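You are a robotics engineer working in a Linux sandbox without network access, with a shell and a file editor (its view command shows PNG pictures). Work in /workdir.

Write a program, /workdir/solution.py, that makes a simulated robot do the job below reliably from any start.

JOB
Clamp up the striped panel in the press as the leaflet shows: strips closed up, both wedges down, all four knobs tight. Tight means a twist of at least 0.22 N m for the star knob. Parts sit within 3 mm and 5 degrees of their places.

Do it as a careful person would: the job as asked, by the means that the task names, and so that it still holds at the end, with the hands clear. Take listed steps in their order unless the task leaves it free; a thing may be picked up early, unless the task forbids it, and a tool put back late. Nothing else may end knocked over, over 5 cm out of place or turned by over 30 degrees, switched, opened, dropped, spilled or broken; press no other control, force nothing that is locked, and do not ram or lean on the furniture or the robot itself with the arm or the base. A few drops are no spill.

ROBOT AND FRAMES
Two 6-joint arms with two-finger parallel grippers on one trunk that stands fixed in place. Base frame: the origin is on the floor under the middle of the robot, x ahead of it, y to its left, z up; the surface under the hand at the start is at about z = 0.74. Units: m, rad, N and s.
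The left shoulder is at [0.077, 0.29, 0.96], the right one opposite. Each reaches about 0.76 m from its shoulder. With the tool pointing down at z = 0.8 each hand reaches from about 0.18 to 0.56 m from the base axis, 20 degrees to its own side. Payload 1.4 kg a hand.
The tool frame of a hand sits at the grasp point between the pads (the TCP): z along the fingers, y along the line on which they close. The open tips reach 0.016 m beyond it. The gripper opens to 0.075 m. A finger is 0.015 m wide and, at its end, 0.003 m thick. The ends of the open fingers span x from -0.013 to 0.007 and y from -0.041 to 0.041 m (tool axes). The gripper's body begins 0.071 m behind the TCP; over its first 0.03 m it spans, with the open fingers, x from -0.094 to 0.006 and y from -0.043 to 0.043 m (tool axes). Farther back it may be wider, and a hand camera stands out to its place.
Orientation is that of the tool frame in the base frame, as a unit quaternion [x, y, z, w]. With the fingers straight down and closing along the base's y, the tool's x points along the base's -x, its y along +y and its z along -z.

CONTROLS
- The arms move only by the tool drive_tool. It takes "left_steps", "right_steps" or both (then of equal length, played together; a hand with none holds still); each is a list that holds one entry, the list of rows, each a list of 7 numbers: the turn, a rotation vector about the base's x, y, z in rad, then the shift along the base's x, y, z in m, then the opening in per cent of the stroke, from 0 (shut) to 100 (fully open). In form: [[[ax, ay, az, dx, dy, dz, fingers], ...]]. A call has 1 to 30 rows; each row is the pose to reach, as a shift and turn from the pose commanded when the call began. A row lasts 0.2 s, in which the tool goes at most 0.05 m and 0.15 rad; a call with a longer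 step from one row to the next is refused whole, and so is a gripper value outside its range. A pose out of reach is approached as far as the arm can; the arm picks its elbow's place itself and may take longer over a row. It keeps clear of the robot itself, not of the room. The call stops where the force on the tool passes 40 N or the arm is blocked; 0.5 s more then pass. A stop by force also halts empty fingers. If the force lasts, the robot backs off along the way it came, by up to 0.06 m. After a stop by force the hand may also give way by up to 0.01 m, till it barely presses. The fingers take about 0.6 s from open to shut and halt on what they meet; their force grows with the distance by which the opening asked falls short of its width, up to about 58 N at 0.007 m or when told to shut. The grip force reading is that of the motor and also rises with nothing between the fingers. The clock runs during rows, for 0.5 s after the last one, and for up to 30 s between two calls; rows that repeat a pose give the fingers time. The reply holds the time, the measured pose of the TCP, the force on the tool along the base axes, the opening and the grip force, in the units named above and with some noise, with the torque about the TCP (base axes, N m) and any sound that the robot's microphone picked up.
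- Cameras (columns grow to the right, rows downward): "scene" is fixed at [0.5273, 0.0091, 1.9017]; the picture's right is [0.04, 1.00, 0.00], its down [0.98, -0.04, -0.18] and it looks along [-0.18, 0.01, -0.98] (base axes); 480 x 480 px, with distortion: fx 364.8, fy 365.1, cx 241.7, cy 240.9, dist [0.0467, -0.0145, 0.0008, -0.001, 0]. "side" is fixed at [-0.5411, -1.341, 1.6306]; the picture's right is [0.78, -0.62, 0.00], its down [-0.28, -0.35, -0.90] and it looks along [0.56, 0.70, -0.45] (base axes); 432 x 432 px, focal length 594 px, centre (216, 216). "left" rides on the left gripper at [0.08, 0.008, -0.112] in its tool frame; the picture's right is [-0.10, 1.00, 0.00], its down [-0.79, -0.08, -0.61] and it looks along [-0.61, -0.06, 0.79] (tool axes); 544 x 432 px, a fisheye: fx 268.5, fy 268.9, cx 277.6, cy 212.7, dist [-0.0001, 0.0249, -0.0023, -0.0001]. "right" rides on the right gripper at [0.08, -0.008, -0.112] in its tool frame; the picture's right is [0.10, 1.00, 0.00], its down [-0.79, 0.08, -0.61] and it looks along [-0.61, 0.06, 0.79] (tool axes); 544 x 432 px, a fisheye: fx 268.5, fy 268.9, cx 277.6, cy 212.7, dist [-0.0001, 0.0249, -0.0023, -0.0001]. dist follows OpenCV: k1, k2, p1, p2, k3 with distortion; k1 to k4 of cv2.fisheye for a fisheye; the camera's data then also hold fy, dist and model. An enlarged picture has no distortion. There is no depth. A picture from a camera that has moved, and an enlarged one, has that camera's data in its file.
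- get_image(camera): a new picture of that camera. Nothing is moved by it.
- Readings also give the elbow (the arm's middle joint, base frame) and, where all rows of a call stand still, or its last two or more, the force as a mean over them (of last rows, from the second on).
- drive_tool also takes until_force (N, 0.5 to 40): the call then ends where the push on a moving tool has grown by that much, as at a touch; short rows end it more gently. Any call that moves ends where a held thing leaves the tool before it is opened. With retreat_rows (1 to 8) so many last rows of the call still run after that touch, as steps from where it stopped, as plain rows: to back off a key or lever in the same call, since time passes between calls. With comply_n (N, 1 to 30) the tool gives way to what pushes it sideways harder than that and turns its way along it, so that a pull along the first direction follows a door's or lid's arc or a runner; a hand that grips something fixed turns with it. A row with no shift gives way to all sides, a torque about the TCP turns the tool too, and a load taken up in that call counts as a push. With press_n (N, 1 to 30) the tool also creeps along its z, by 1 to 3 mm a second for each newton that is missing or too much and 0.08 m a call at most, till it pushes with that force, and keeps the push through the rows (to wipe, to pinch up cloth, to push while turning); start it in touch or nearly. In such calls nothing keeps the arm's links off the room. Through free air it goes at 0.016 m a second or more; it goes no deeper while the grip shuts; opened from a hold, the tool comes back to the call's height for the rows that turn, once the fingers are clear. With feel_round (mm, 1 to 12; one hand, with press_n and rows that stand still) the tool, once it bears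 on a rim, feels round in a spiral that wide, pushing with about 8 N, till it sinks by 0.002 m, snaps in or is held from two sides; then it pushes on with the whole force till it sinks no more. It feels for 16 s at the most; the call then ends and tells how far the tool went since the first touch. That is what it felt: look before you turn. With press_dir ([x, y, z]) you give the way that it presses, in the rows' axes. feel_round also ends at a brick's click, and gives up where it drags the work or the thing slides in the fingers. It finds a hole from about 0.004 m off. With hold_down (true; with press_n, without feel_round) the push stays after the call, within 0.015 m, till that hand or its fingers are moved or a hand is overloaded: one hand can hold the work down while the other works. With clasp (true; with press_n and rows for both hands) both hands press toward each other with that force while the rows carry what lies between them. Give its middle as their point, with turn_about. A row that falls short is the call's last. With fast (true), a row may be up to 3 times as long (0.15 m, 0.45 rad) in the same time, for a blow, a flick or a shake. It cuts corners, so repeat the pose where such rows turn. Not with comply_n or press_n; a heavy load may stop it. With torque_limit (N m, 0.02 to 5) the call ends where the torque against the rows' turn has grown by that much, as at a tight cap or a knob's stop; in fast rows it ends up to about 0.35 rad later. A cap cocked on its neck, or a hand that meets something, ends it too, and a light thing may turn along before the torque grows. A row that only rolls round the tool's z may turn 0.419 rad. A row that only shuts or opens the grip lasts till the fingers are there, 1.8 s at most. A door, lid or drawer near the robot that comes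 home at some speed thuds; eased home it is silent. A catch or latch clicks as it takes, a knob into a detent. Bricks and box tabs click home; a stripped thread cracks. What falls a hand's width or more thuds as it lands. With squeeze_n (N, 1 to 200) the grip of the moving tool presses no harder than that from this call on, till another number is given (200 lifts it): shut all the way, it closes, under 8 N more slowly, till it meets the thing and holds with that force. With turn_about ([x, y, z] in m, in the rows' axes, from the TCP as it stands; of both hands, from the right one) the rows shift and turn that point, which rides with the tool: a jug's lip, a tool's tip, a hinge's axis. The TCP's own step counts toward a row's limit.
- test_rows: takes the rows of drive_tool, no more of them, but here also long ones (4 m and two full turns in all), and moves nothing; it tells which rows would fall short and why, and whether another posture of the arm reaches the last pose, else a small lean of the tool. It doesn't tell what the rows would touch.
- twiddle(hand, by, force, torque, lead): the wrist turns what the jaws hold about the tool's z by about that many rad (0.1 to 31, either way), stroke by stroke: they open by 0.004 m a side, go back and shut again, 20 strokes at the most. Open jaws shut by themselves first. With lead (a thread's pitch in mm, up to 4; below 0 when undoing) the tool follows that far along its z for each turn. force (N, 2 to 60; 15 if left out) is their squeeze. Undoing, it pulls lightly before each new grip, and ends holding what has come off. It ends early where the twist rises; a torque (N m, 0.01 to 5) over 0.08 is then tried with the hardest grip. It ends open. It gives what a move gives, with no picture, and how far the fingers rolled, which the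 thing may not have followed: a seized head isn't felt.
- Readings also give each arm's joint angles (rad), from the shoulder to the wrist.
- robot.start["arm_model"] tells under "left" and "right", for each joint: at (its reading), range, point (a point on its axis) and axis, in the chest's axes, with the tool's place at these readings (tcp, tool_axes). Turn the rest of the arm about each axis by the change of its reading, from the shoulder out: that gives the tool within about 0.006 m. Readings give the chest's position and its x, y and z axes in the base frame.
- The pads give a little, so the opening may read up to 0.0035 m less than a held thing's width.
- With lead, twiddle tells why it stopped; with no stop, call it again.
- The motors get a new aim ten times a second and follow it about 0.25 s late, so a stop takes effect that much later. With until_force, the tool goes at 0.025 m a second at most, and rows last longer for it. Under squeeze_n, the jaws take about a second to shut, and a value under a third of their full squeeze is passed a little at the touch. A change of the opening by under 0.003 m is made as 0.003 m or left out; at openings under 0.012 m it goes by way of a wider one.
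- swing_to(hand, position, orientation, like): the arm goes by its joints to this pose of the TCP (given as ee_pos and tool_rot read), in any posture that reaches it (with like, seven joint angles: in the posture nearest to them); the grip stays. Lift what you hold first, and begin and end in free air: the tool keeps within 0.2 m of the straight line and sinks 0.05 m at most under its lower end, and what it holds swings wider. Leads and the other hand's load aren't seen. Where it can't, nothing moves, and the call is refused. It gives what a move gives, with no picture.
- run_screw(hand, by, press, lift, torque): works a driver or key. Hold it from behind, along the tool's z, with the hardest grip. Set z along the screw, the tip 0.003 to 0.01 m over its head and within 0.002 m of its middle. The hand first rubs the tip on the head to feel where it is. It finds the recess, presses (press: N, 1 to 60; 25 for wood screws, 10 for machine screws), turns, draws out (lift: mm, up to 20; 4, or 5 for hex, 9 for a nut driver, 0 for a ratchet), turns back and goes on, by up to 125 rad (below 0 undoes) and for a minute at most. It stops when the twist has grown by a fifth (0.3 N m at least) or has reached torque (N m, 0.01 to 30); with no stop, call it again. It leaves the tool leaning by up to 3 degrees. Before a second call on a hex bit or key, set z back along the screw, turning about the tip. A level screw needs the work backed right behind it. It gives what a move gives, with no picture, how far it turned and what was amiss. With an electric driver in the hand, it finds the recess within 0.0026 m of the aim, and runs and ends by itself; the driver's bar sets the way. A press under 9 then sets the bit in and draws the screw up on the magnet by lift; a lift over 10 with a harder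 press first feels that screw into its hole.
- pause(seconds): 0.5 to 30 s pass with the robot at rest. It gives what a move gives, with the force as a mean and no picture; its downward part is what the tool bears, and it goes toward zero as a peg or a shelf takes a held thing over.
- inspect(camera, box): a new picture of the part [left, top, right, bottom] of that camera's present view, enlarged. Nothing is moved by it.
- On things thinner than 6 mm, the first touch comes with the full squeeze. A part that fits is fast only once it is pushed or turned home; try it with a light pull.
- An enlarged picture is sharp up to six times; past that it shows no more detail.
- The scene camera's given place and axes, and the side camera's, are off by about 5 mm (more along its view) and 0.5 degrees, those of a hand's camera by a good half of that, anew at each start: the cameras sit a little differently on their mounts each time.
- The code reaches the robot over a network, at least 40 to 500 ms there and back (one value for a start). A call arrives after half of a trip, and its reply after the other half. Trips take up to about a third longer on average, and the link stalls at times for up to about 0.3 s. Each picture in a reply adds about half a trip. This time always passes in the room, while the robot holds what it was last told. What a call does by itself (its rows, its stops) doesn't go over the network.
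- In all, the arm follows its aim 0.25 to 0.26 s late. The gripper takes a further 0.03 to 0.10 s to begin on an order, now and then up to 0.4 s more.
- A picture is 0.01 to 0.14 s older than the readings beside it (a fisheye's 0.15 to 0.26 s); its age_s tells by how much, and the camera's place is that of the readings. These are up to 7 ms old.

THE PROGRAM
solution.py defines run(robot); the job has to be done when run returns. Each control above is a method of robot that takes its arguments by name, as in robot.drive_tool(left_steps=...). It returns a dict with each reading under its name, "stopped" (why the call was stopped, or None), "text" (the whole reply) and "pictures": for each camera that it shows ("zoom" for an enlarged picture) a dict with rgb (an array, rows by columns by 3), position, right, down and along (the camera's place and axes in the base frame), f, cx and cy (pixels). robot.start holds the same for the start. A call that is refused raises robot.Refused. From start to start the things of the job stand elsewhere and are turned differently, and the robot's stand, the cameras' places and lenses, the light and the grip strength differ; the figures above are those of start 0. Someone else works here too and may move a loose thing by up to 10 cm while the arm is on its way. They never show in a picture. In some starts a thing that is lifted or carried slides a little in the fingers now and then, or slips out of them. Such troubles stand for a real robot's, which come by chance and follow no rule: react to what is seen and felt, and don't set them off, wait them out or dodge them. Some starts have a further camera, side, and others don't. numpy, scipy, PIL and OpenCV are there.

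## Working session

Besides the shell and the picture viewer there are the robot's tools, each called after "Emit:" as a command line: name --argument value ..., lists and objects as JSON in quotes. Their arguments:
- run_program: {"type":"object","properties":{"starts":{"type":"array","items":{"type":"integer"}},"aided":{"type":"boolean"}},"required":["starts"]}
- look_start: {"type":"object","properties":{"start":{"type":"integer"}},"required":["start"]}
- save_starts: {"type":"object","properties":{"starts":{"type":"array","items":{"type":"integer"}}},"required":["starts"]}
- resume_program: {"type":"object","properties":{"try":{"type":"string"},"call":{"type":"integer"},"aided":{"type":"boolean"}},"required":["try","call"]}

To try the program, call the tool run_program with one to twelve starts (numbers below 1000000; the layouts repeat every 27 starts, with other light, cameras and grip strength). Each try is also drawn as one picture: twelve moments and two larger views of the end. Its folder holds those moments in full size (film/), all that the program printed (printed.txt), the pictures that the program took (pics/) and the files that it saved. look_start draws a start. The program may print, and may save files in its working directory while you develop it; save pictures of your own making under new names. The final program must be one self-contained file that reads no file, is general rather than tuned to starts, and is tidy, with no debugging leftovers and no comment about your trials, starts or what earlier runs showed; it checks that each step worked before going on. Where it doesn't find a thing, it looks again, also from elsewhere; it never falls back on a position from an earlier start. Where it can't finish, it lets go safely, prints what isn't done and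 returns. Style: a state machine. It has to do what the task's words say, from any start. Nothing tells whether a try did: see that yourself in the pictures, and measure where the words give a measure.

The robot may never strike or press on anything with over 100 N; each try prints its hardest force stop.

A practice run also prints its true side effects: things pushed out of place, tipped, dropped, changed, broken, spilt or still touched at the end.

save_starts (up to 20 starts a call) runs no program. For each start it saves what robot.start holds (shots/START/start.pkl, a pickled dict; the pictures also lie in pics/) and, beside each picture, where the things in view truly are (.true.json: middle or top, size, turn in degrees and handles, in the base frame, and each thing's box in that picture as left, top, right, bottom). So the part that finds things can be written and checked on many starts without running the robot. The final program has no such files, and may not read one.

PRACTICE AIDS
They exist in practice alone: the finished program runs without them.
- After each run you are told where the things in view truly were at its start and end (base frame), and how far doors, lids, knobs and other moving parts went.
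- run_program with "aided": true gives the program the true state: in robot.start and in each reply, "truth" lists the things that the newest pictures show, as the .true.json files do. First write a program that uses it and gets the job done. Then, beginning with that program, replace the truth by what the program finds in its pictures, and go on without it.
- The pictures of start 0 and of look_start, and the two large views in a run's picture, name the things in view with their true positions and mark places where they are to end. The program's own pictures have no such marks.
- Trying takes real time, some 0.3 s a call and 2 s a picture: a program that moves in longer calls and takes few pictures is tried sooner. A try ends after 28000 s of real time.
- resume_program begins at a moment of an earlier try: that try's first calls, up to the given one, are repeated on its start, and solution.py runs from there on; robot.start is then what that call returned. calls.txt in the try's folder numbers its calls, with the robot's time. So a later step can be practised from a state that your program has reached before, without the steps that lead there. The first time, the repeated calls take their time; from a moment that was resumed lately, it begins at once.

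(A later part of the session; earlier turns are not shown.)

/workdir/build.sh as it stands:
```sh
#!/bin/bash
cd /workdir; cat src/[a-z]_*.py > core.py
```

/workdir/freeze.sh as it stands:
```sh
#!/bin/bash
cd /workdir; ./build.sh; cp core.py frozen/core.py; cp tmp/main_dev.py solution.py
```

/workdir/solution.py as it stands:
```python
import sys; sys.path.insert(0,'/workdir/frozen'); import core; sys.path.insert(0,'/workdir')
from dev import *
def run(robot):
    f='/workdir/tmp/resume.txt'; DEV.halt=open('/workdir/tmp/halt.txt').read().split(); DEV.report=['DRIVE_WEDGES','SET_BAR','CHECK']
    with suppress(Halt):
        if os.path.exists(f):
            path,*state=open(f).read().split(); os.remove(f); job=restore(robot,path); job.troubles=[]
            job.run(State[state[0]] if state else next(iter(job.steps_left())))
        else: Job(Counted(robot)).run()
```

```bash
cd /workdir && ls && cat final.sh && ./final.sh && wc -l solution.py && cat tmp/halt.txt; cat tmp/resume.txt
```

```text
__pycache__
build.sh
core.py
dev.py
exp_hand.py
final.py
final.sh
freeze.sh
frozen
lib.py
mkfinal.py
nk.sh
nt.sh
ov.py
pics
plot.py
runs
shots
solution.py
src
start0
tmp
tools_m.py
tr.sh
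vis.py
#!/bin/bash
cd /workdir; python mkfinal.py && cp final.py solution.py
used once: ['__call__', '__matmul__']
attrs never read set() | leftovers [] | lines 2228 | longest 155
2228 solution.py
SET_WEDGEcat: tmp/resume.txt: No such file or directory
```

```bash
cd /workdir && : > tmp/halt.txt && ./freeze.sh && cat solution.py | head -80
```

```text
import sys; sys.path.insert(0,'/workdir/frozen'); import core; sys.path.insert(0,'/workdir')
from dev import *
def run(robot):
    f='/workdir/tmp/resume.txt'; DEV.halt=open('/workdir/tmp/halt.txt').read().split(); DEV.report=['DRIVE_WEDGES','SET_BAR','CHECK']
    with suppress(Halt):
        if os.path.exists(f):
            path,*state=open(f).read().split(); os.remove(f); job=restore(robot,path); job.troubles=[]
            job.run(State[state[0]] if state else next(iter(job.steps_left())))
        else: Job(Counted(robot)).run()
```

Emit:
run_program --starts '[290,291,292,293,294,295,296,297,298,299]' --aided true

```text
start 290: the program ran to its end; ended at 2548 s after 1218 calls; force stops 0; side effects: none; picture: runs/055_start290/film.png
truly, at the start (base frame, m): wide ash strip middle [0.454, 0.29, 0.749], turned -3.0 degrees; narrow walnut strip middle [0.403, 0.368, 0.749], turned -9.0 degrees; narrow ash strip middle [0.476, -0.201, 0.749], turned -1.0 degrees; wide walnut strip middle [0.458, -0.277, 0.749], turned -4.0 degrees; narrow ash strip middle [0.505, 0.229, 0.749], turned 1.0 degrees; narrow walnut strip middle [0.437, 0.165, 0.749], turned -4.0 degrees; wide ash strip middle [0.425, 0.421, 0.749], turned 179.0 degrees; press wedge middle [0.341, -0.151, 0.763], turned -168.0 degrees; oak clamping bar middle [0.53, -0.341, 0.75], turned -88.0 degrees; press wedge middle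 [0.691, -0.181, 0.763], turned -49.0 degrees; oak clamping bar middle [0.493, -0.401, 0.75], turned -92.0 degrees; star knob middle [0.636, -0.498, 0.751], turned -113.0 degrees; star knob middle [0.304, -0.338, 0.751], turned 177.0 degrees; star knob middle [0.385, -0.529, 0.751], turned -146.0 degrees; star knob middle [0.569, -0.509, 0.751], turned 47.0 degrees; model divider middle [0.395, -0.623, 0.8], turned -90.0 degrees
truly, at the end (base frame, m): wide ash strip middle [0.605, -0.019, 0.781], turned -90.0 degrees; narrow walnut strip middle [0.477, -0.019, 0.781], turned -90.0 degrees; narrow ash strip middle [0.554, -0.019, 0.781], turned 90.0 degrees; wide walnut strip middle [0.527, -0.02, 0.781], turned 90.0 degrees; narrow ash strip middle [0.5, -0.02, 0.781], turned -90.0 degrees; narrow walnut strip middle [0.577, -0.019, 0.781], turned -90.0 degrees; wide ash strip middle [0.449, -0.02, 0.781], turned 90.0 degrees; press wedge middle [0.417, -0.121, 0.783], turned -90.0 degrees; oak clamping bar middle [0.515, 0.036, 0.8], turned -90.0 degrees; press wedge middle [0.417, 0.079, 0.783], turned -90.0 degrees; oak clamping bar middle [0.515, -0.075, 0.8], turned -90.0 degrees; star knob middle [0.636, 0.035, 0.821], turned -152.0 degrees; star knob middle [0.394, -0.075, 0.821], turned -157.0 degrees; star knob middle [0.636, -0.075, 0.821], turned -149.0 degrees; star knob middle [0.394, 0.035, 0.821], turned 0.0 degrees; model divider middle [0.395, -0.623, 0.8], turned -90.0 degrees
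done: strips closed up, both wedges down, all four knobs tight

start 291: the program ran to its end; ended at 2572 s after 1297 calls; force stops 2, the hardest at 40 N; side effects: none; picture: runs/055_start291/film.png
truly, at the start (base frame, m): wide ash strip middle [0.41, 0.36, 0.749], turned 4.0 degrees; narrow walnut strip middle [0.395, 0.502, 0.749], turned -179.0 degrees; narrow ash strip middle [0.394, -0.166, 0.749], turned 1.0 degrees; wide walnut strip middle [0.44, -0.483, 0.749], turned -9.0 degrees; narrow ash strip middle [0.384, 0.297, 0.749], turned -2.0 degrees; narrow walnut strip middle [0.36, 0.229, 0.749], turned -6.0 degrees; wide ash strip middle [0.44, 0.443, 0.749], turned -178.0 degrees; press wedge middle [0.661, -0.312, 0.763], turned -98.0 degrees; oak clamping bar middle [0.39, -0.283, 0.75], turned -90.0 degrees; press wedge middle [0.609, -0.104, 0.763], turned 67.0 degrees; oak clamping bar middle [0.428, -0.329, 0.75], turned 90.0 degrees; star knob middle [0.251, -0.374, 0.751], turned -174.0 degrees; star knob middle [0.236, 0.037, 0.751], turned 164.0 degrees; star knob middle [0.531, -0.226, 0.751], turned 149.0 degrees; star knob middle [0.249, -0.499, 0.751], turned -109.0 degrees; model divider middle [0.295, -0.573, 0.8], turned -90.0 degrees
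truly, at the end (base frame, m): wide ash strip middle [0.505, 0.03, 0.781], turned -90.0 degrees; narrow walnut strip middle [0.377, 0.03, 0.781], turned 90.0 degrees; narrow ash strip middle [0.454, 0.03, 0.781], turned 90.0 degrees; wide walnut strip middle [0.427, 0.029, 0.781], turned 90.0 degrees; narrow ash strip middle [0.4, 0.03, 0.781], turned -90.0 degrees; narrow walnut strip middle [0.477, 0.03, 0.781], turned -90.0 degrees; wide ash strip middle [0.349, 0.03, 0.781], turned 90.0 degrees; press wedge middle [0.317, -0.071, 0.783], turned -90.0 degrees; oak clamping bar middle [0.414, 0.086, 0.8], turned -90.0 degrees; press wedge middle [0.317, 0.131, 0.783], turned -90.0 degrees; oak clamping bar middle [0.415, -0.025, 0.8], turned 90.0 degrees; star knob middle [0.294, -0.025, 0.821], turned -65.0 degrees; star knob middle [0.294, 0.085, 0.821], turned -92.0 degrees; star knob middle [0.536, -0.025, 0.821], turned 87.0 degrees; star knob middle [0.536, 0.085, 0.821], turned -21.0 degrees; model divider middle [0.295, -0.573, 0.8], turned -90.0 degrees
done: strips closed up, both wedges down, all four knobs tight

start 292: the program ran to its end; ended at 2090 s after 1204 calls; force stops 0; side effects: none; picture: runs/055_start292/film.png
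truly, at the start (base frame, m): wide ash strip middle [0.396, 0.347, 0.749], turned 0.0 degrees; narrow walnut strip middle [0.444, 0.43, 0.749], turned -173.0 degrees; narrow ash strip middle [0.43, -0.163, 0.749], turned 6.0 degrees; wide walnut strip middle [0.436, -0.229, 0.749], turned -2.0 degrees; narrow ash strip middle [0.455, 0.292, 0.749], turned 1.0 degrees; narrow walnut strip middle [0.458, 0.222, 0.749], turned -5.0 degrees; wide ash strip middle [0.418, 0.482, 0.749], turned -174.0 degrees; press wedge middle [0.631, -0.181, 0.763], turned -93.0 degrees; oak clamping bar middle [0.414, -0.288, 0.75], turned -92.0 degrees; press wedge middle [0.645, -0.098, 0.763], turned 169.0 degrees; oak clamping bar middle [0.456, -0.37, 0.75], turned -97.0 degrees; star knob middle [0.276, -0.451, 0.751], turned 158.0 degrees; star knob middle [0.536, -0.44, 0.751], turned 93.0 degrees; star knob middle [0.668, -0.32, 0.751], turned -139.0 degrees; star knob middle [0.409, -0.509, 0.751], turned 91.0 degrees; model divider middle [0.345, -0.573, 0.8], turned -90.0 degrees
truly, at the end (base frame, m): wide ash strip middle [0.555, 0.031, 0.781], turned -90.0 degrees; narrow walnut strip middle [0.427, 0.03, 0.781], turned 90.0 degrees; narrow ash strip middle [0.45, 0.03, 0.781], turned 90.0 degrees; wide walnut strip middle [0.477, 0.03, 0.781], turned 90.0 degrees; narrow ash strip middle [0.504, 0.03, 0.781], turned -90.0 degrees; narrow walnut strip middle [0.527, 0.03, 0.781], turned -90.0 degrees; wide ash strip middle [0.399, 0.029, 0.781], turned 90.0 degrees; press wedge middle [0.367, -0.07, 0.783], turned -90.0 degrees; oak clamping bar middle [0.465, -0.024, 0.8], turned -90.0 degrees; press wedge middle [0.367, 0.13, 0.784], turned -90.0 degrees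; oak clamping bar middle [0.466, 0.085, 0.8], turned -90.0 degrees; star knob middle [0.344, 0.085, 0.821], turned -128.0 degrees; star knob middle [0.344, -0.025, 0.821], turned 74.0 degrees; star knob middle [0.586, 0.085, 0.821], turned 153.0 degrees; star knob middle [0.586, -0.025, 0.821], turned 79.0 degrees; model divider middle [0.345, -0.573, 0.8], turned -90.0 degrees
done: strips closed up, both wedges down, all four knobs tight

start 293: the program ran to its end; ended at 2331 s after 1189 calls; force stops 0; side effects: none; picture: runs/055_start293/film.png
truly, at the start (base frame, m): wide ash strip middle [0.352, 0.34, 0.749], turned 1.0 degrees; narrow walnut strip middle [0.476, 0.423, 0.749], turned -159.0 degrees; narrow ash strip middle [0.391, -0.153, 0.749], turned 2.0 degrees; wide walnut strip middle [0.363, -0.22, 0.749], turned -1.0 degrees; narrow ash strip middle [0.383, 0.278, 0.749], turned 3.0 degrees; narrow walnut strip middle [0.358, 0.215, 0.749], turned -173.0 degrees; wide ash strip middle [0.342, 0.476, 0.749], turned -179.0 degrees; press wedge middle [0.662, -0.272, 0.763], turned 173.0 degrees; oak clamping bar middle [0.343, -0.269, 0.75], turned -89.0 degrees; press wedge middle [0.404, -0.454, 0.763], turned 38.0 degrees; oak clamping bar middle [0.382, -0.345, 0.75], turned -82.0 degrees; star knob middle [0.47, -0.492, 0.751], turned 62.0 degrees; star knob middle [0.253, -0.475, 0.751], turned 160.0 degrees; star knob middle [0.616, -0.206, 0.751], turned -75.0 degrees; star knob middle [0.576, -0.272, 0.751], turned 107.0 degrees; model divider middle [0.295, -0.573, 0.8], turned -90.0 degrees
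truly, at the end (base frame, m): wide ash strip middle [0.505, 0.03, 0.781], turned -90.0 degrees; narrow walnut strip middle [0.377, 0.031, 0.781], turned 90.0 degrees; narrow ash strip middle [0.4, 0.031, 0.781], turned 90.0 degrees; wide walnut strip middle [0.427, 0.031, 0.781], turned 90.0 degrees; narrow ash strip middle [0.454, 0.029, 0.781], turned -90.0 degrees; narrow walnut strip middle [0.477, 0.03, 0.781], turned 90.0 degrees; wide ash strip middle [0.349, 0.029, 0.781], turned 90.0 degrees; press wedge middle [0.317, 0.131, 0.785], turned -90.0 degrees; oak clamping bar middle [0.415, -0.025, 0.8], turned -90.0 degrees; press wedge middle [0.317, -0.069, 0.784], turned -90.0 degrees; oak clamping bar middle [0.416, 0.086, 0.8], turned -90.0 degrees; star knob middle [0.294, -0.025, 0.821], turned 52.0 degrees; star knob middle [0.536, -0.025, 0.821], turned -162.0 degrees; star knob middle [0.294, 0.085, 0.821], turned -124.0 degrees; star knob middle [0.536, 0.085, 0.821], turned 21.0 degrees; model divider middle [0.295, -0.573, 0.8], turned -90.0 degrees
done: strips closed up, both wedges down, all four knobs tight

start 294: the program ran to its end; ended at 2232 s after 1305 calls; force stops 0; side effects: none; picture: runs/055_start294/film.png
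truly, at the start (base frame, m): wide ash strip middle [0.475, 0.296, 0.749], turned 0.0 degrees; narrow walnut strip middle [0.634, 0.43, 0.749], turned -125.0 degrees; narrow ash strip middle [0.489, -0.21, 0.749], turned 0.0 degrees; wide walnut strip middle [0.475, -0.271, 0.749], turned -1.0 degrees; narrow ash strip middle [0.482, 0.235, 0.749], turned 0.0 degrees; narrow walnut strip middle [0.324, -0.068, 0.749], turned 84.0 degrees; wide ash strip middle [0.475, 0.419, 0.749], turned -180.0 degrees; press wedge middle [0.549, -0.443, 0.763], turned 34.0 degrees; oak clamping bar middle [0.485, -0.336, 0.75], turned -90.0 degrees; press wedge middle [0.663, -0.432, 0.763], turned -96.0 degrees; oak clamping bar middle [0.485, -0.394, 0.75], turned -90.0 degrees; star knob middle [0.478, -0.552, 0.751], turned 81.0 degrees; star knob middle [0.367, -0.524, 0.751], turned -117.0 degrees; star knob middle [0.318, -0.253, 0.751], turned -17.0 degrees; star knob middle [0.681, -0.272, 0.751], turned -89.0 degrees; model divider middle [0.395, -0.623, 0.8], turned -90.0 degrees
truly, at the end (base frame, m): wide ash strip middle [0.605, -0.02, 0.781], turned -90.0 degrees; narrow walnut strip middle [0.477, -0.019, 0.781], turned 90.0 degrees; narrow ash strip middle [0.554, -0.019, 0.781], turned 90.0 degrees; wide walnut strip middle [0.527, -0.02, 0.781], turned 90.0 degrees; narrow ash strip middle [0.5, -0.02, 0.781], turned -90.0 degrees; narrow walnut strip middle [0.577, -0.02, 0.781], turned 90.0 degrees; wide ash strip middle [0.449, -0.021, 0.781], turned 90.0 degrees; press wedge middle [0.417, 0.081, 0.784], turned -90.0 degrees; oak clamping bar middle [0.515, 0.036, 0.8], turned -90.0 degrees; press wedge middle [0.417, -0.12, 0.783], turned -90.0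 degrees; oak clamping bar middle [0.515, -0.074, 0.8], turned -90.0 degrees; star knob middle [0.636, -0.075, 0.821], turned 36.0 degrees; star knob middle [0.394, -0.075, 0.821], turned -69.0 degrees; star knob middle [0.636, 0.035, 0.821], turned -75.0 degrees; star knob middle [0.394, 0.035, 0.821], turned -167.0 degrees; model divider middle [0.395, -0.623, 0.8], turned -90.0 degrees
done: strips closed up, both wedges down, all four knobs tight

start 295: the program ran to its end; ended at 2509 s after 1261 calls; force stops 0; side effects: none; picture: runs/055_start295/film.png
truly, at the start (base frame, m): wide ash strip middle [0.481, 0.286, 0.749], turned -1.0 degrees; narrow walnut strip middle [0.629, 0.335, 0.749], turned 1.0 degrees; narrow ash strip middle [0.503, -0.202, 0.749], turned -3.0 degrees; wide walnut strip middle [0.531, -0.27, 0.749], turned 4.0 degrees; narrow ash strip middle [0.473, 0.228, 0.749], turned 3.0 degrees; narrow walnut strip middle [0.473, 0.163, 0.749], turned 2.0 degrees; wide ash strip middle [0.418, 0.43, 0.749], turned 176.0 degrees; press wedge middle [0.589, -0.459, 0.763], turned -13.0 degrees; oak clamping bar middle [0.463, -0.333, 0.75], turned -89.0 degrees; press wedge middle [0.754, -0.339, 0.763], turned -149.0 degrees; oak clamping bar middle [0.619, -0.54, 0.75], turned 100.0 degrees; star knob middle [0.323, -0.268, 0.751], turned 57.0 degrees; star knob middle [0.348, -0.436, 0.751], turned 35.0 degrees; star knob middle [0.457, -0.453, 0.751], turned 140.0 degrees; star knob middle [0.661, -0.441, 0.751], turned 99.0 degrees; model divider middle [0.395, -0.623, 0.8], turned -90.0 degrees
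truly, at the end (base frame, m): wide ash strip middle [0.605, -0.019, 0.781], turned -90.0 degrees; narrow walnut strip middle [0.477, -0.02, 0.781], turned -90.0 degrees; narrow ash strip middle [0.554, -0.02, 0.781], turned 90.0 degrees; wide walnut strip middle [0.527, -0.019, 0.781], turned 90.0 degrees; narrow ash strip middle [0.5, -0.019, 0.781], turned -90.0 degrees; narrow walnut strip middle [0.577, -0.02, 0.781], turned -90.0 degrees; wide ash strip middle [0.449, -0.021, 0.781], turned 90.0 degrees; press wedge middle [0.417, -0.12, 0.784], turned -90.0 degrees; oak clamping bar middle [0.516, -0.075, 0.8], turned -90.0 degrees; press wedge middle [0.417, 0.079, 0.784], turned -90.0 degrees; oak clamping bar middle [0.515, 0.035, 0.8], turned 90.0 degrees; star knob middle [0.636, 0.035, 0.821], turned -6.0 degrees; star knob middle [0.394, -0.075, 0.821], turned 90.0 degrees; star knob middle [0.394, 0.035, 0.821], turned 121.0 degrees; star knob middle [0.636, -0.075, 0.821], turned 8.0 degrees; model divider middle [0.395, -0.623, 0.8], turned -90.0 degrees
done: strips closed up, both wedges down, all four knobs tight

start 296: the program ran to its end; ended at 2715 s after 1243 calls; force stops 0; side effects: none; picture: runs/055_start296/film.png
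truly, at the start (base frame, m): wide ash strip middle [0.503, 0.348, 0.749], turned -1.0 degrees; narrow walnut strip middle [0.42, 0.407, 0.749], turned -176.0 degrees; narrow ash strip middle [0.47, -0.154, 0.749], turned 0.0 degrees; wide walnut strip middle [0.47, -0.225, 0.749], turned -3.0 degrees; narrow ash strip middle [0.497, 0.241, 0.749], turned 7.0 degrees; narrow walnut strip middle [0.329, 0.227, 0.749], turned -91.0 degrees; wide ash strip middle [0.497, 0.493, 0.749], turned 180.0 degrees; press wedge middle [0.66, -0.317, 0.763], turned 121.0 degrees; oak clamping bar middle [0.479, -0.291, 0.75], turned -94.0 degrees; press wedge middle [0.695, -0.074, 0.763], turned 95.0 degrees; oak clamping bar middle [0.485, -0.344, 0.75], turned -90.0 degrees; star knob middle [0.576, -0.403, 0.751], turned 105.0 degrees; star knob middle [0.64, -0.457, 0.751], turned -60.0 degrees; star knob middle [0.654, -0.253, 0.751], turned -25.0 degrees; star knob middle [0.359, -0.418, 0.751], turned 116.0 degrees; model divider middle [0.395, -0.573, 0.8], turned -90.0 degrees
truly, at the end (base frame, m): wide ash strip middle [0.605, 0.03, 0.781], turned -90.0 degrees; narrow walnut strip middle [0.477, 0.031, 0.781], turned 90.0 degrees; narrow ash strip middle [0.5, 0.031, 0.781], turned 90.0 degrees; wide walnut strip middle [0.527, 0.03, 0.781], turned 90.0 degrees; narrow ash strip middle [0.554, 0.03, 0.781], turned -90.0 degrees; narrow walnut strip middle [0.577, 0.031, 0.781], turned -90.0 degrees; wide ash strip middle [0.449, 0.029, 0.781], turned 90.0 degrees; press wedge middle [0.417, -0.069, 0.783], turned -90.0 degrees; oak clamping bar middle [0.515, 0.086, 0.8], turned -90.0 degrees; press wedge middle [0.417, 0.129, 0.785], turned -90.0 degrees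; oak clamping bar middle [0.516, -0.025, 0.8], turned -90.0 degrees; star knob middle [0.636, 0.085, 0.821], turned 154.0 degrees; star knob middle [0.394, 0.085, 0.821], turned -120.0 degrees; star knob middle [0.394, -0.025, 0.821], turned -74.0 degrees; star knob middle [0.636, -0.025, 0.821], turned 6.0 degrees; model divider middle [0.395, -0.573, 0.8], turned -90.0 degrees
done: strips closed up, both wedges down, all four knobs tight

start 297: the program ran to its end; ended at 2283 s after 1231 calls; force stops 0; side effects: none; picture: runs/055_start297/film.png
truly, at the start (base frame, m): wide ash strip middle [0.506, 0.344, 0.749], turned 11.0 degrees; narrow walnut strip middle [0.342, 0.349, 0.749], turned -162.0 degrees; narrow ash strip middle [0.47, -0.206, 0.749], turned -1.0 degrees; wide walnut strip middle [0.393, -0.263, 0.749], turned 3.0 degrees; narrow ash strip middle [0.452, 0.236, 0.749], turned -10.0 degrees; narrow walnut strip middle [0.419, 0.16, 0.749], turned 3.0 degrees; wide ash strip middle [0.425, 0.44, 0.749], turned 179.0 degrees; press wedge middle [0.621, -0.441, 0.763], turned -93.0 degrees; oak clamping bar middle [0.467, -0.337, 0.75], turned -96.0 degrees; press wedge middle [0.311, -0.138, 0.763], turned 19.0 degrees; oak clamping bar middle [0.435, -0.394, 0.75], turned -90.0 degrees; star knob middle [0.442, -0.487, 0.751], turned -8.0 degrees; star knob middle [0.629, -0.222, 0.751], turned -93.0 degrees; star knob middle [0.327, -0.513, 0.751], turned -93.0 degrees; star knob middle [0.286, -0.456, 0.751], turned 7.0 degrees; model divider middle [0.345, -0.623, 0.8], turned -90.0 degrees
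truly, at the end (base frame, m): wide ash strip middle [0.555, -0.019, 0.781], turned -90.0 degrees; narrow walnut strip middle [0.427, -0.02, 0.781], turned 90.0 degrees; narrow ash strip middle [0.504, -0.019, 0.781], turned 90.0 degrees; wide walnut strip middle [0.477, -0.02, 0.781], turned 90.0 degrees; narrow ash strip middle [0.45, -0.02, 0.781], turned -90.0 degrees; narrow walnut strip middle [0.527, -0.019, 0.781], turned -90.0 degrees; wide ash strip middle [0.399, -0.02, 0.781], turned 90.0 degrees; press wedge middle [0.368, -0.121, 0.782], turned -90.0 degrees; oak clamping bar middle [0.465, 0.035, 0.8], turned -90.0 degrees; press wedge middle [0.367, 0.079, 0.784], turned -90.0 degrees; oak clamping bar middle [0.465, -0.074, 0.8], turned -90.0 degrees; star knob middle [0.344, -0.075, 0.821], turned 28.0 degrees; star knob middle [0.586, 0.035, 0.821], turned -173.0 degrees; star knob middle [0.586, -0.075, 0.821], turned 166.0 degrees; star knob middle [0.344, 0.035, 0.821], turned 25.0 degrees; model divider middle [0.345, -0.623, 0.8], turned -90.0 degrees
done: strips closed up, both wedges down, all four knobs tight

start 298: the program ran to its end; ended at 949 s after 438 calls; force stops 0; side effects: none; picture: runs/055_start298/film.png
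truly, at the start (base frame, m): wide ash strip middle [0.425, 0.296, 0.749], turned 0.0 degrees; narrow walnut strip middle [0.519, 0.476, 0.749], turned -21.0 degrees; narrow ash strip middle [0.439, -0.21, 0.749], turned 0.0 degrees; wide walnut strip middle [0.425, -0.271, 0.749], turned -1.0 degrees; narrow ash strip middle [0.432, 0.235, 0.749], turned 0.0 degrees; narrow walnut strip middle [0.536, 0.139, 0.749], turned -1.0 degrees; wide ash strip middle [0.425, 0.419, 0.749], turned -180.0 degrees; press wedge middle [0.462, -0.444, 0.763], turned 127.0 degrees; oak clamping bar middle [0.435, -0.336, 0.75], turned -90.0 degrees; press wedge middle [0.604, -0.327, 0.763], turned -109.0 degrees; oak clamping bar middle [0.435, -0.394, 0.75], turned -90.0 degrees; star knob middle [0.283, -0.495, 0.751], turned 73.0 degrees; star knob middle [0.458, -0.523, 0.751], turned -1.0 degrees; star knob middle [0.567, -0.481, 0.751], turned 94.0 degrees; star knob middle [0.375, -0.463, 0.751], turned -10.0 degrees
truly, at the end (base frame, m): wide ash strip middle [0.548, -0.019, 0.781], turned -90.0 degrees; narrow walnut strip middle [0.519, 0.476, 0.749], turned -21.0 degrees; narrow ash strip middle [0.497, -0.019, 0.781], turned 90.0 degrees; wide walnut strip middle [0.47, -0.021, 0.781], turned 90.0 degrees; narrow ash strip middle [0.443, -0.021, 0.781], turned -90.0 degrees; narrow walnut strip middle [0.52, -0.02, 0.781], turned -90.0 degrees; wide ash strip middle [0.425, 0.419, 0.749], turned -180.0 degrees; press wedge middle [0.462, -0.444, 0.763], turned 127.0 degrees; oak clamping bar middle [0.435, -0.336, 0.75], turned -90.0 degrees; press wedge middle [0.604, -0.327, 0.763], turned -109.0 degrees; oak clamping bar middle [0.435, -0.394, 0.75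], turned -90.0 degrees; star knob middle [0.283, -0.495, 0.751], turned 73.0 degrees; star knob middle [0.458, -0.523, 0.751], turned -1.0 degrees; star knob middle [0.567, -0.481, 0.751], turned 94.0 degrees; star knob middle [0.375, -0.463, 0.751], turned -10.0 degrees; model divider middle [0.345, -0.623, 0.8], turned -90.0 degrees
not done: laying the strips, setting the wedges, pushing the wedges down, laying the bars, putting on the knobs, tightening the knobs, the last check (no way to bring a narrow walnut to its place)

start 299: the program ran to its end; ended at 2052 s after 1114 calls; force stops 0; side effects: none; picture: runs/055_start299/film.png
truly, at the start (base frame, m): wide ash strip middle [0.427, 0.334, 0.749], turned -7.0 degrees; narrow walnut strip middle [0.217, 0.394, 0.749], turned 92.0 degrees; narrow ash strip middle [0.351, -0.216, 0.749], turned 5.0 degrees; wide walnut strip middle [0.46, -0.285, 0.749], turned 1.0 degrees; narrow ash strip middle [0.378, 0.246, 0.749], turned -4.0 degrees; narrow walnut strip middle [0.475, 0.172, 0.749], turned -6.0 degrees; wide ash strip middle [0.468, 0.44, 0.749], turned 178.0 degrees; press wedge middle [0.556, -0.213, 0.763], turned 5.0 degrees; oak clamping bar middle [0.357, -0.341, 0.75], turned -93.0 degrees; press wedge middle [0.613, -0.387, 0.763], turned -123.0 degrees; oak clamping bar middle [0.385, -0.394, 0.75], turned -90.0 degrees; star knob middle [0.402, -0.547, 0.751], turned -28.0 degrees; star knob middle [0.367, -0.466, 0.751], turned 111.0 degrees; star knob middle [0.265, -0.526, 0.751], turned -79.0 degrees; star knob middle [0.607, -0.455, 0.751], turned 117.0 degrees; model divider middle [0.295, -0.623, 0.8], turned -90.0 degrees
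truly, at the end (base frame, m): wide ash strip middle [0.505, -0.02, 0.781], turned -90.0 degrees; narrow walnut strip middle [0.377, -0.02, 0.781], turned -90.0 degrees; narrow ash strip middle [0.4, -0.02, 0.781], turned 90.0 degrees; wide walnut strip middle [0.427, -0.019, 0.781], turned 90.0 degrees; narrow ash strip middle [0.454, -0.02, 0.781], turned -90.0 degrees; narrow walnut strip middle [0.477, -0.019, 0.781], turned -90.0 degrees; wide ash strip middle [0.349, -0.021, 0.781], turned 90.0 degrees; press wedge middle [0.317, -0.119, 0.784], turned -90.0 degrees; oak clamping bar middle [0.416, -0.075, 0.8], turned -90.0 degrees; press wedge middle [0.317, 0.081, 0.785], turned -90.0 degrees; oak clamping bar middle [0.416, 0.035, 0.8], turned -90.0 degrees; star knob middle [0.536, -0.075, 0.821], turned 2.0 degrees; star knob middle [0.294, -0.075, 0.821], turned 105.0 degrees; star knob middle [0.294, 0.035, 0.821], turned -126.0 degrees; star knob middle [0.536, 0.035, 0.821], turned 70.0 degrees; model divider middle [0.295, -0.623, 0.8], turned -90.0 degrees
done: strips closed up, both wedges down, all four knobs tight
```

```bash
cd /workdir && tail -40 runs/055_start298/notes.txt | cut -c1-260; ls runs/055_start298 | head -80
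```

```text
  guess knob [ 596.87 -663.44] 104 0.03 0.03
  guess knob [ 380.27 -663.61] 46 0.36 0.17
  guess knob [ 376.82 -681.09] 85 0.35 0.14
  guess knob [ 382.63 -674.48] 150 0.38 0.16
  guess knob [ 394.74 -678.76] -166 0.38 0.12
  guess knob [ 396.87 -671.29] -136 0.32 0.14
  guess knob [ 390.33 -653.69] -107 0.37 0.28
  guess knob [ 383.48 -664.21] -54 0.27 0.09
  guess knob [ 383.02 -652.74] -11 0.41 0.2
  guess knob [ 376.38 -669.45] 108 0.49 0.16
  guess knob [ 381.3  -671.17] 142 0.41 0.2
  guess knob [ 384.51 -680.07] -163 0.45 0.23
  guess knob [ 394.27 -672.22] -119 0.42 0.21
  guess knob [ 399.26 -667.79] -80 0.45 0.21
  guess knob [ 395.26 -651.28] -58 0.45 0.29
  guess knob [ 383.04 -660.44] 7 0.4 0.08
  guess knob [ 377.82 -661.69] 19 0.31 0.09
  guess knob [ 385.15 -656.05] 147 0.34 0.25
  guess knob [ 382.36 -661.72] -167 0.31 0.22
  guess knob [ 382.04 -660.55] -123 0.31 0.22
  guess knob [ 383.12 -660.88] -72 0.31 0.25
  guess knob [ 383.95 -666.27] -31 0.27 0.27
  guess knob [ 382.59 -663.09] 10 0.33 0.22
  guess knob [ 382.45 -661.54] 57 0.37 0.23
  guess knob [ 383.02 -660.89] 108 0.33 0.25
SURVEY [('press', 0), ('leaflet', 0), ('bar', 1.9), ('bar', 1.9), ('wide ash', 1.8), ('knob', 1.7), ('knob', 1.6), ('knob', 1.6), ('wedge', 2.0), ('wedge', 1.9), ('knob', 1.4), ('stranger', 0), ('stranger', 0), ('stranger', 0), ('stranger', 0)]
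MISSING [] 
STATE LAY_STRIP 430 903.0
FETCH narrow walnut left lean 0.0 rough cost 27.272 0 [0.7  0.05 0.76] 0.0 (array([0.47, 0.2 , 0.74]), 0.0)
move left 29 dq [ -1.64   4.99 -11.87   7.83  -0.75  -5.56] dp [0.97 0.61 0.11] F [ 4.6 -2.1  0.5] [ 0.05  0.09 -0.01] w 0.036
  still moving [-0.8  -0.13 -1.61] 0.9263
  retry narrow walnut 0.5059 0.2097
  on edge? narrow walnut 0.5059 0.2097
   -> 0.807 0.7208 0.0
look left agree 0.8244 cam [ 0.45 -0.1  -0.02  0.21 -0.51  0.38] [('press', 166, 0.79, 0.0), ('wide ash', 51, 0.96, 0.9), ('narrow walnut', 114, 0.81, 0.72)]
  pic 62
pick narrow walnut seen off [ -3.36   0.21 -16.04  22.26 350.24   4.77] 0.76
TROUBLE no way to bring a narrow walnut to its place
STATE GIVE_UP 435 937.1
move left 30 dq [-4.73 -4.74  8.04 -3.29  4.59 -1.3 ] dp [-1.78 -0.95 -1.11] F [2.  2.8 0.5] [0.04 0.06 0.04] w 0.036
calls.txt
ck_0.pkl
ck_108.pkl
ck_11.pkl
ck_119.pkl
ck_128.pkl
ck_139.pkl
ck_157.pkl
ck_172.pkl
ck_189.pkl
ck_200.pkl
ck_21.pkl
ck_218.pkl
ck_229.pkl
ck_251.pkl
ck_262.pkl
ck_279.pkl
ck_291.pkl
ck_293.pkl
ck_305.pkl
ck_309.pkl
ck_311.pkl
ck_323.pkl
ck_336.pkl
ck_34.pkl
ck_344.pkl
ck_346.pkl
ck_358.pkl
ck_371.pkl
ck_378.pkl
ck_380.pkl
ck_392.pkl
ck_405.pkl
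ck_416.pkl
ck_418.pkl
ck_430.pkl
ck_435.pkl
ck_65.pkl
ck_85.pkl
ck_95.pkl
ck_97.pkl
film
film.png
m001.jpg
m002.jpg
m003.jpg
m004.jpg
m005.jpg
m006.jpg
m007.jpg
m008.jpg
m009.jpg
m010.jpg
m011.jpg
m012.jpg
m013.jpg
m014.jpg
m015.jpg
m016.jpg
m017.jpg
m018.jpg
m019.jpg
m020.jpg
m021.jpg
m022.jpg
m023.jpg
m024.jpg
m025.jpg
m026.jpg
m027.jpg
m028.jpg
m029.jpg
m030.jpg
m031.jpg
m032.jpg
m033.jpg
m034.jpg
m035.jpg
m036.jpg
m037.jpg
```

View /workdir/runs/055_start298/film.png

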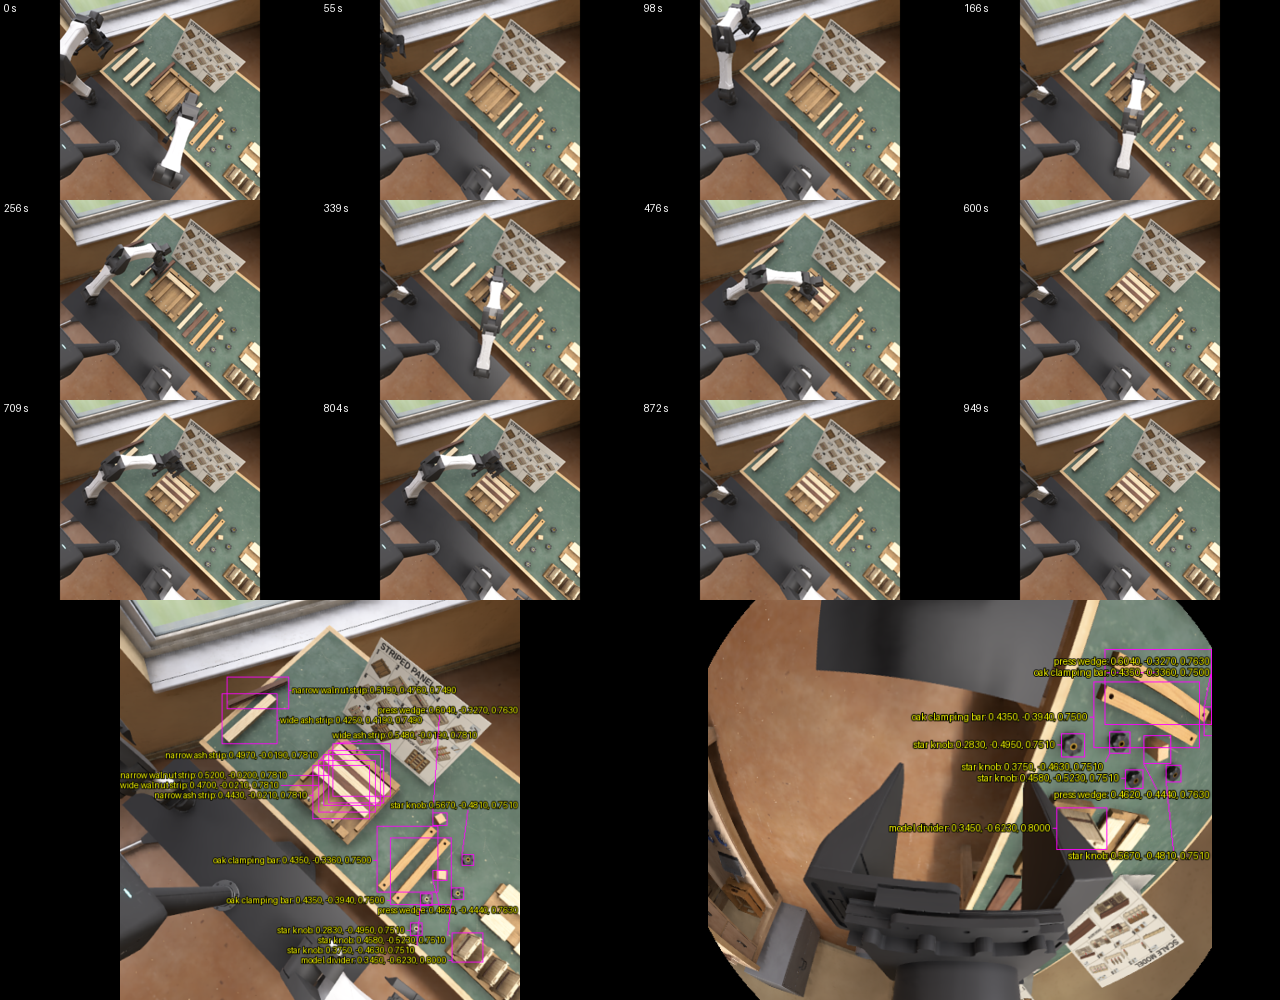

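```bash
cd /workdir && cat src/k_run.py
```

```text
# ---------------------------------------------------------------- the state machine

class State(Enum):
    SURVEY = auto()
    CALIBRATE = auto()
    SEARCH = auto()
    LAY_STRIP = auto()
    CLOSE_STRIP = auto()
    SET_WEDGE = auto()
    DRIVE_WEDGES = auto()
    SET_BAR = auto()
    START_KNOB = auto()
    RUN_DOWN = auto()
    TIGHTEN = auto()
    CHECK = auto()
    RECOVER = auto()
    GIVE_UP = auto()
    END = auto()


STUDS = [np.array([e * STUD_X, s * STUD_Y, 0]) for e in (1, -1) for s in (-1, 1)]
ORDER = [kind for kind, _, _ in PANEL] + ["wedge"] * 2 + ["bar"] * 2 + ["knob"] * 4
# After so many troubles in a row the job is given up; after so many misses a part counts as lost.
PATIENCE, LOST = 6, 2


class Job(Press):
    def __init__(self, robot):
        super().__init__(robot)
        self.uncalibrated, self.closed, self.driven, self.tight = list(self.hands), 0, False, []
        self.troubles, self.last_seen = [], {}

    def steps_left(self):
        """The states whose work is not yet done, in their order, each with what is lacking."""
        strips, knobs = len(self.in_press("ash") + self.in_press("walnut")), self.in_press("knob")
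        steps = [(self.uncalibrated, State.CALIBRATE, "finding the hands"),
                 (self.closed < strips, State.CLOSE_STRIP, "closing up the strips"),
                 (len(knobs) < 4 and not self.spare(ORDER[len(self.placed)]), State.SEARCH, "finding the next part"),
                 (strips < len(PANEL), State.LAY_STRIP, "laying the strips"),
                 (len(self.in_press("wedge")) < 2, State.SET_WEDGE, "setting the wedges"),
                 (not self.driven, State.DRIVE_WEDGES, "pushing the wedges down"),
                 (len(self.in_press("bar")) < 2, State.SET_BAR, "laying the bars"),
                 (len(knobs) < 4, State.START_KNOB, "putting on the knobs"),
                 (any(knob.turned < FREE_RUN and knob.twist < TIGHT for knob in knobs), State.RUN_DOWN, "running the knobs down"),
                 (len(self.tight) < 8, State.TIGHTEN, "tightening the knobs"),
                 (True, State.CHECK, "the last check")]
        return {state: work for due, state, work in steps if due}

    def on_survey(self):
        for hand in self.hands:
            if self.press is None:
                hand.park()
            self.retire(hand)
        if self.press is None:
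            self.press = self.survey.find_press()
        else:
            self.survey.photograph(self.press)
        loose_before = [thing for thing in self.things if thing.weight and thing not in self.placed]
        kept = self.placed + [thing for thing in loose_before if thing.off_bench and thing.misses < LOST]
        self.things = [self.press] + kept + self.survey.find_loose(self.press, kept)
        for thing in loose_before:
            if all(other.kind != thing.kind or np.linalg.norm(other.place - thing.place) > 0.02 for other in self.things):
                self.last_seen[thing.kind] = thing.place
        note("SURVEY", [(t.kind, round(getattr(t, "quality", 0), 1)) for t in self.things if t not in kept])  #D
        note("MISSING", [kind for kind in COUNT if sum(thing.kind == kind for thing in self.things) < COUNT[kind]], "TOPPLED" * any(t.weight and t.toppled for t in self.things))  #D

    def on_search(self):
        """Look again for the part that is needed next: from above, and then through the hands."""
        kind = ORDER[len(self.placed)]
        self.on_survey()
        if not self.spare(kind):
            thing = self.search(kind, self.last_seen.get(kind, self.press.pose.p))
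            self.things = [other for other in self.things if other.kind != "stranger" or not other.holds(thing.middle)] + [thing]

    def on_calibrate(self):
        self.calibrate(self.uncalibrated[0])
        self.uncalibrated.pop(0)

    def on_lay_strip(self):
        self.lay_strip(self.closed)

    def on_close_strip(self):
        if not self.close_strip(self.closed):
            self.placed.pop()
            raise Trouble("a strip does not close up")
        self.closed += 1

    def on_set_wedge(self):
        self.set_wedge((-1, 1)[len(self.in_press("wedge"))])

    def on_drive_wedges(self):
        for height in (0.005, 0.001):
            for wedge in self.in_press("wedge"):
                if self.wedge_height(wedge) > height:
                    self.tap_wedge(wedge, height)
        self.settle_panel()
        self.driven = True

    def on_set_bar(self):
        self.set_bar((-1, 1)[len(self.in_press("bar"))])

    def on_start_knob(self):
        self.start_knob(STUDS[len(self.in_press("knob"))])

    def on_run_down(self):
        self.screw(next(knob for knob in self.in_press("knob")[::-1] if knob.turned < FREE_RUN and knob.twist < TIGHT), FREE_RUN)

    def on_tighten(self):
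        """Go round the knobs twice, since each one shifts the load on its partner."""
        knob = self.in_press("knob")[len(self.tight) % 4]
        if not self.screw(knob):
            raise Trouble("a knob does not get tight")
        self.tight.append(knob)

    def on_check(self):
        off = self.misplaced()
        for hand in self.hands:
            self.retire(hand)
        print("not done: out of place is a " + " and a ".join(off) if off else "done: strips closed up, both wedges down, all four knobs tight")
        return State.END

    def let_go(self):
        """Put down what is still held, and free the fingers."""
        for hand in self.hands:
            if hand.held and hand.width > EMPTY:
                self.rise(hand, BENCH + 0.12 - hand.tool.p[2])
                self.put_aside(hand)
            if hand.held:
                hand.held.misses, hand.held = LOST, None
            if hand.opening < hand.width:
                hand.set_opening(hand.width + 0.012)

    def on_recover(self):
        self.let_go()
        return State.SURVEY

    def on_give_up(self):
        print(f"not done: {', '.join(self.steps_left().values())} ({self.troubles[-1]})")
        self.let_go()
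        for hand in self.hands:
            self.retire(hand)
        return State.END

    def run(self, state=State.SURVEY):
        while state is not State.END:
            note("STATE", state.name, getattr(self.robot, "n", 0), getattr(self.robot, "last", {}).get("clock"))  #D
            DEV.hook(self, state)  #D
            try:
                before, after = state, getattr(self, "on_" + state.name.lower())()
                state = after or next(iter(self.steps_left()))
                if before not in (State.SURVEY, State.SEARCH, State.RECOVER):
                    self.troubles = []
            except Trouble as trouble:
                note("TROUBLE", trouble)  #D
                self.troubles.append(trouble)
                if state is State.GIVE_UP:
                    return
                state = State.RECOVER if len(self.troubles) < PATIENCE else State.GIVE_UP


def run(robot):
    Job(robot).run()
```

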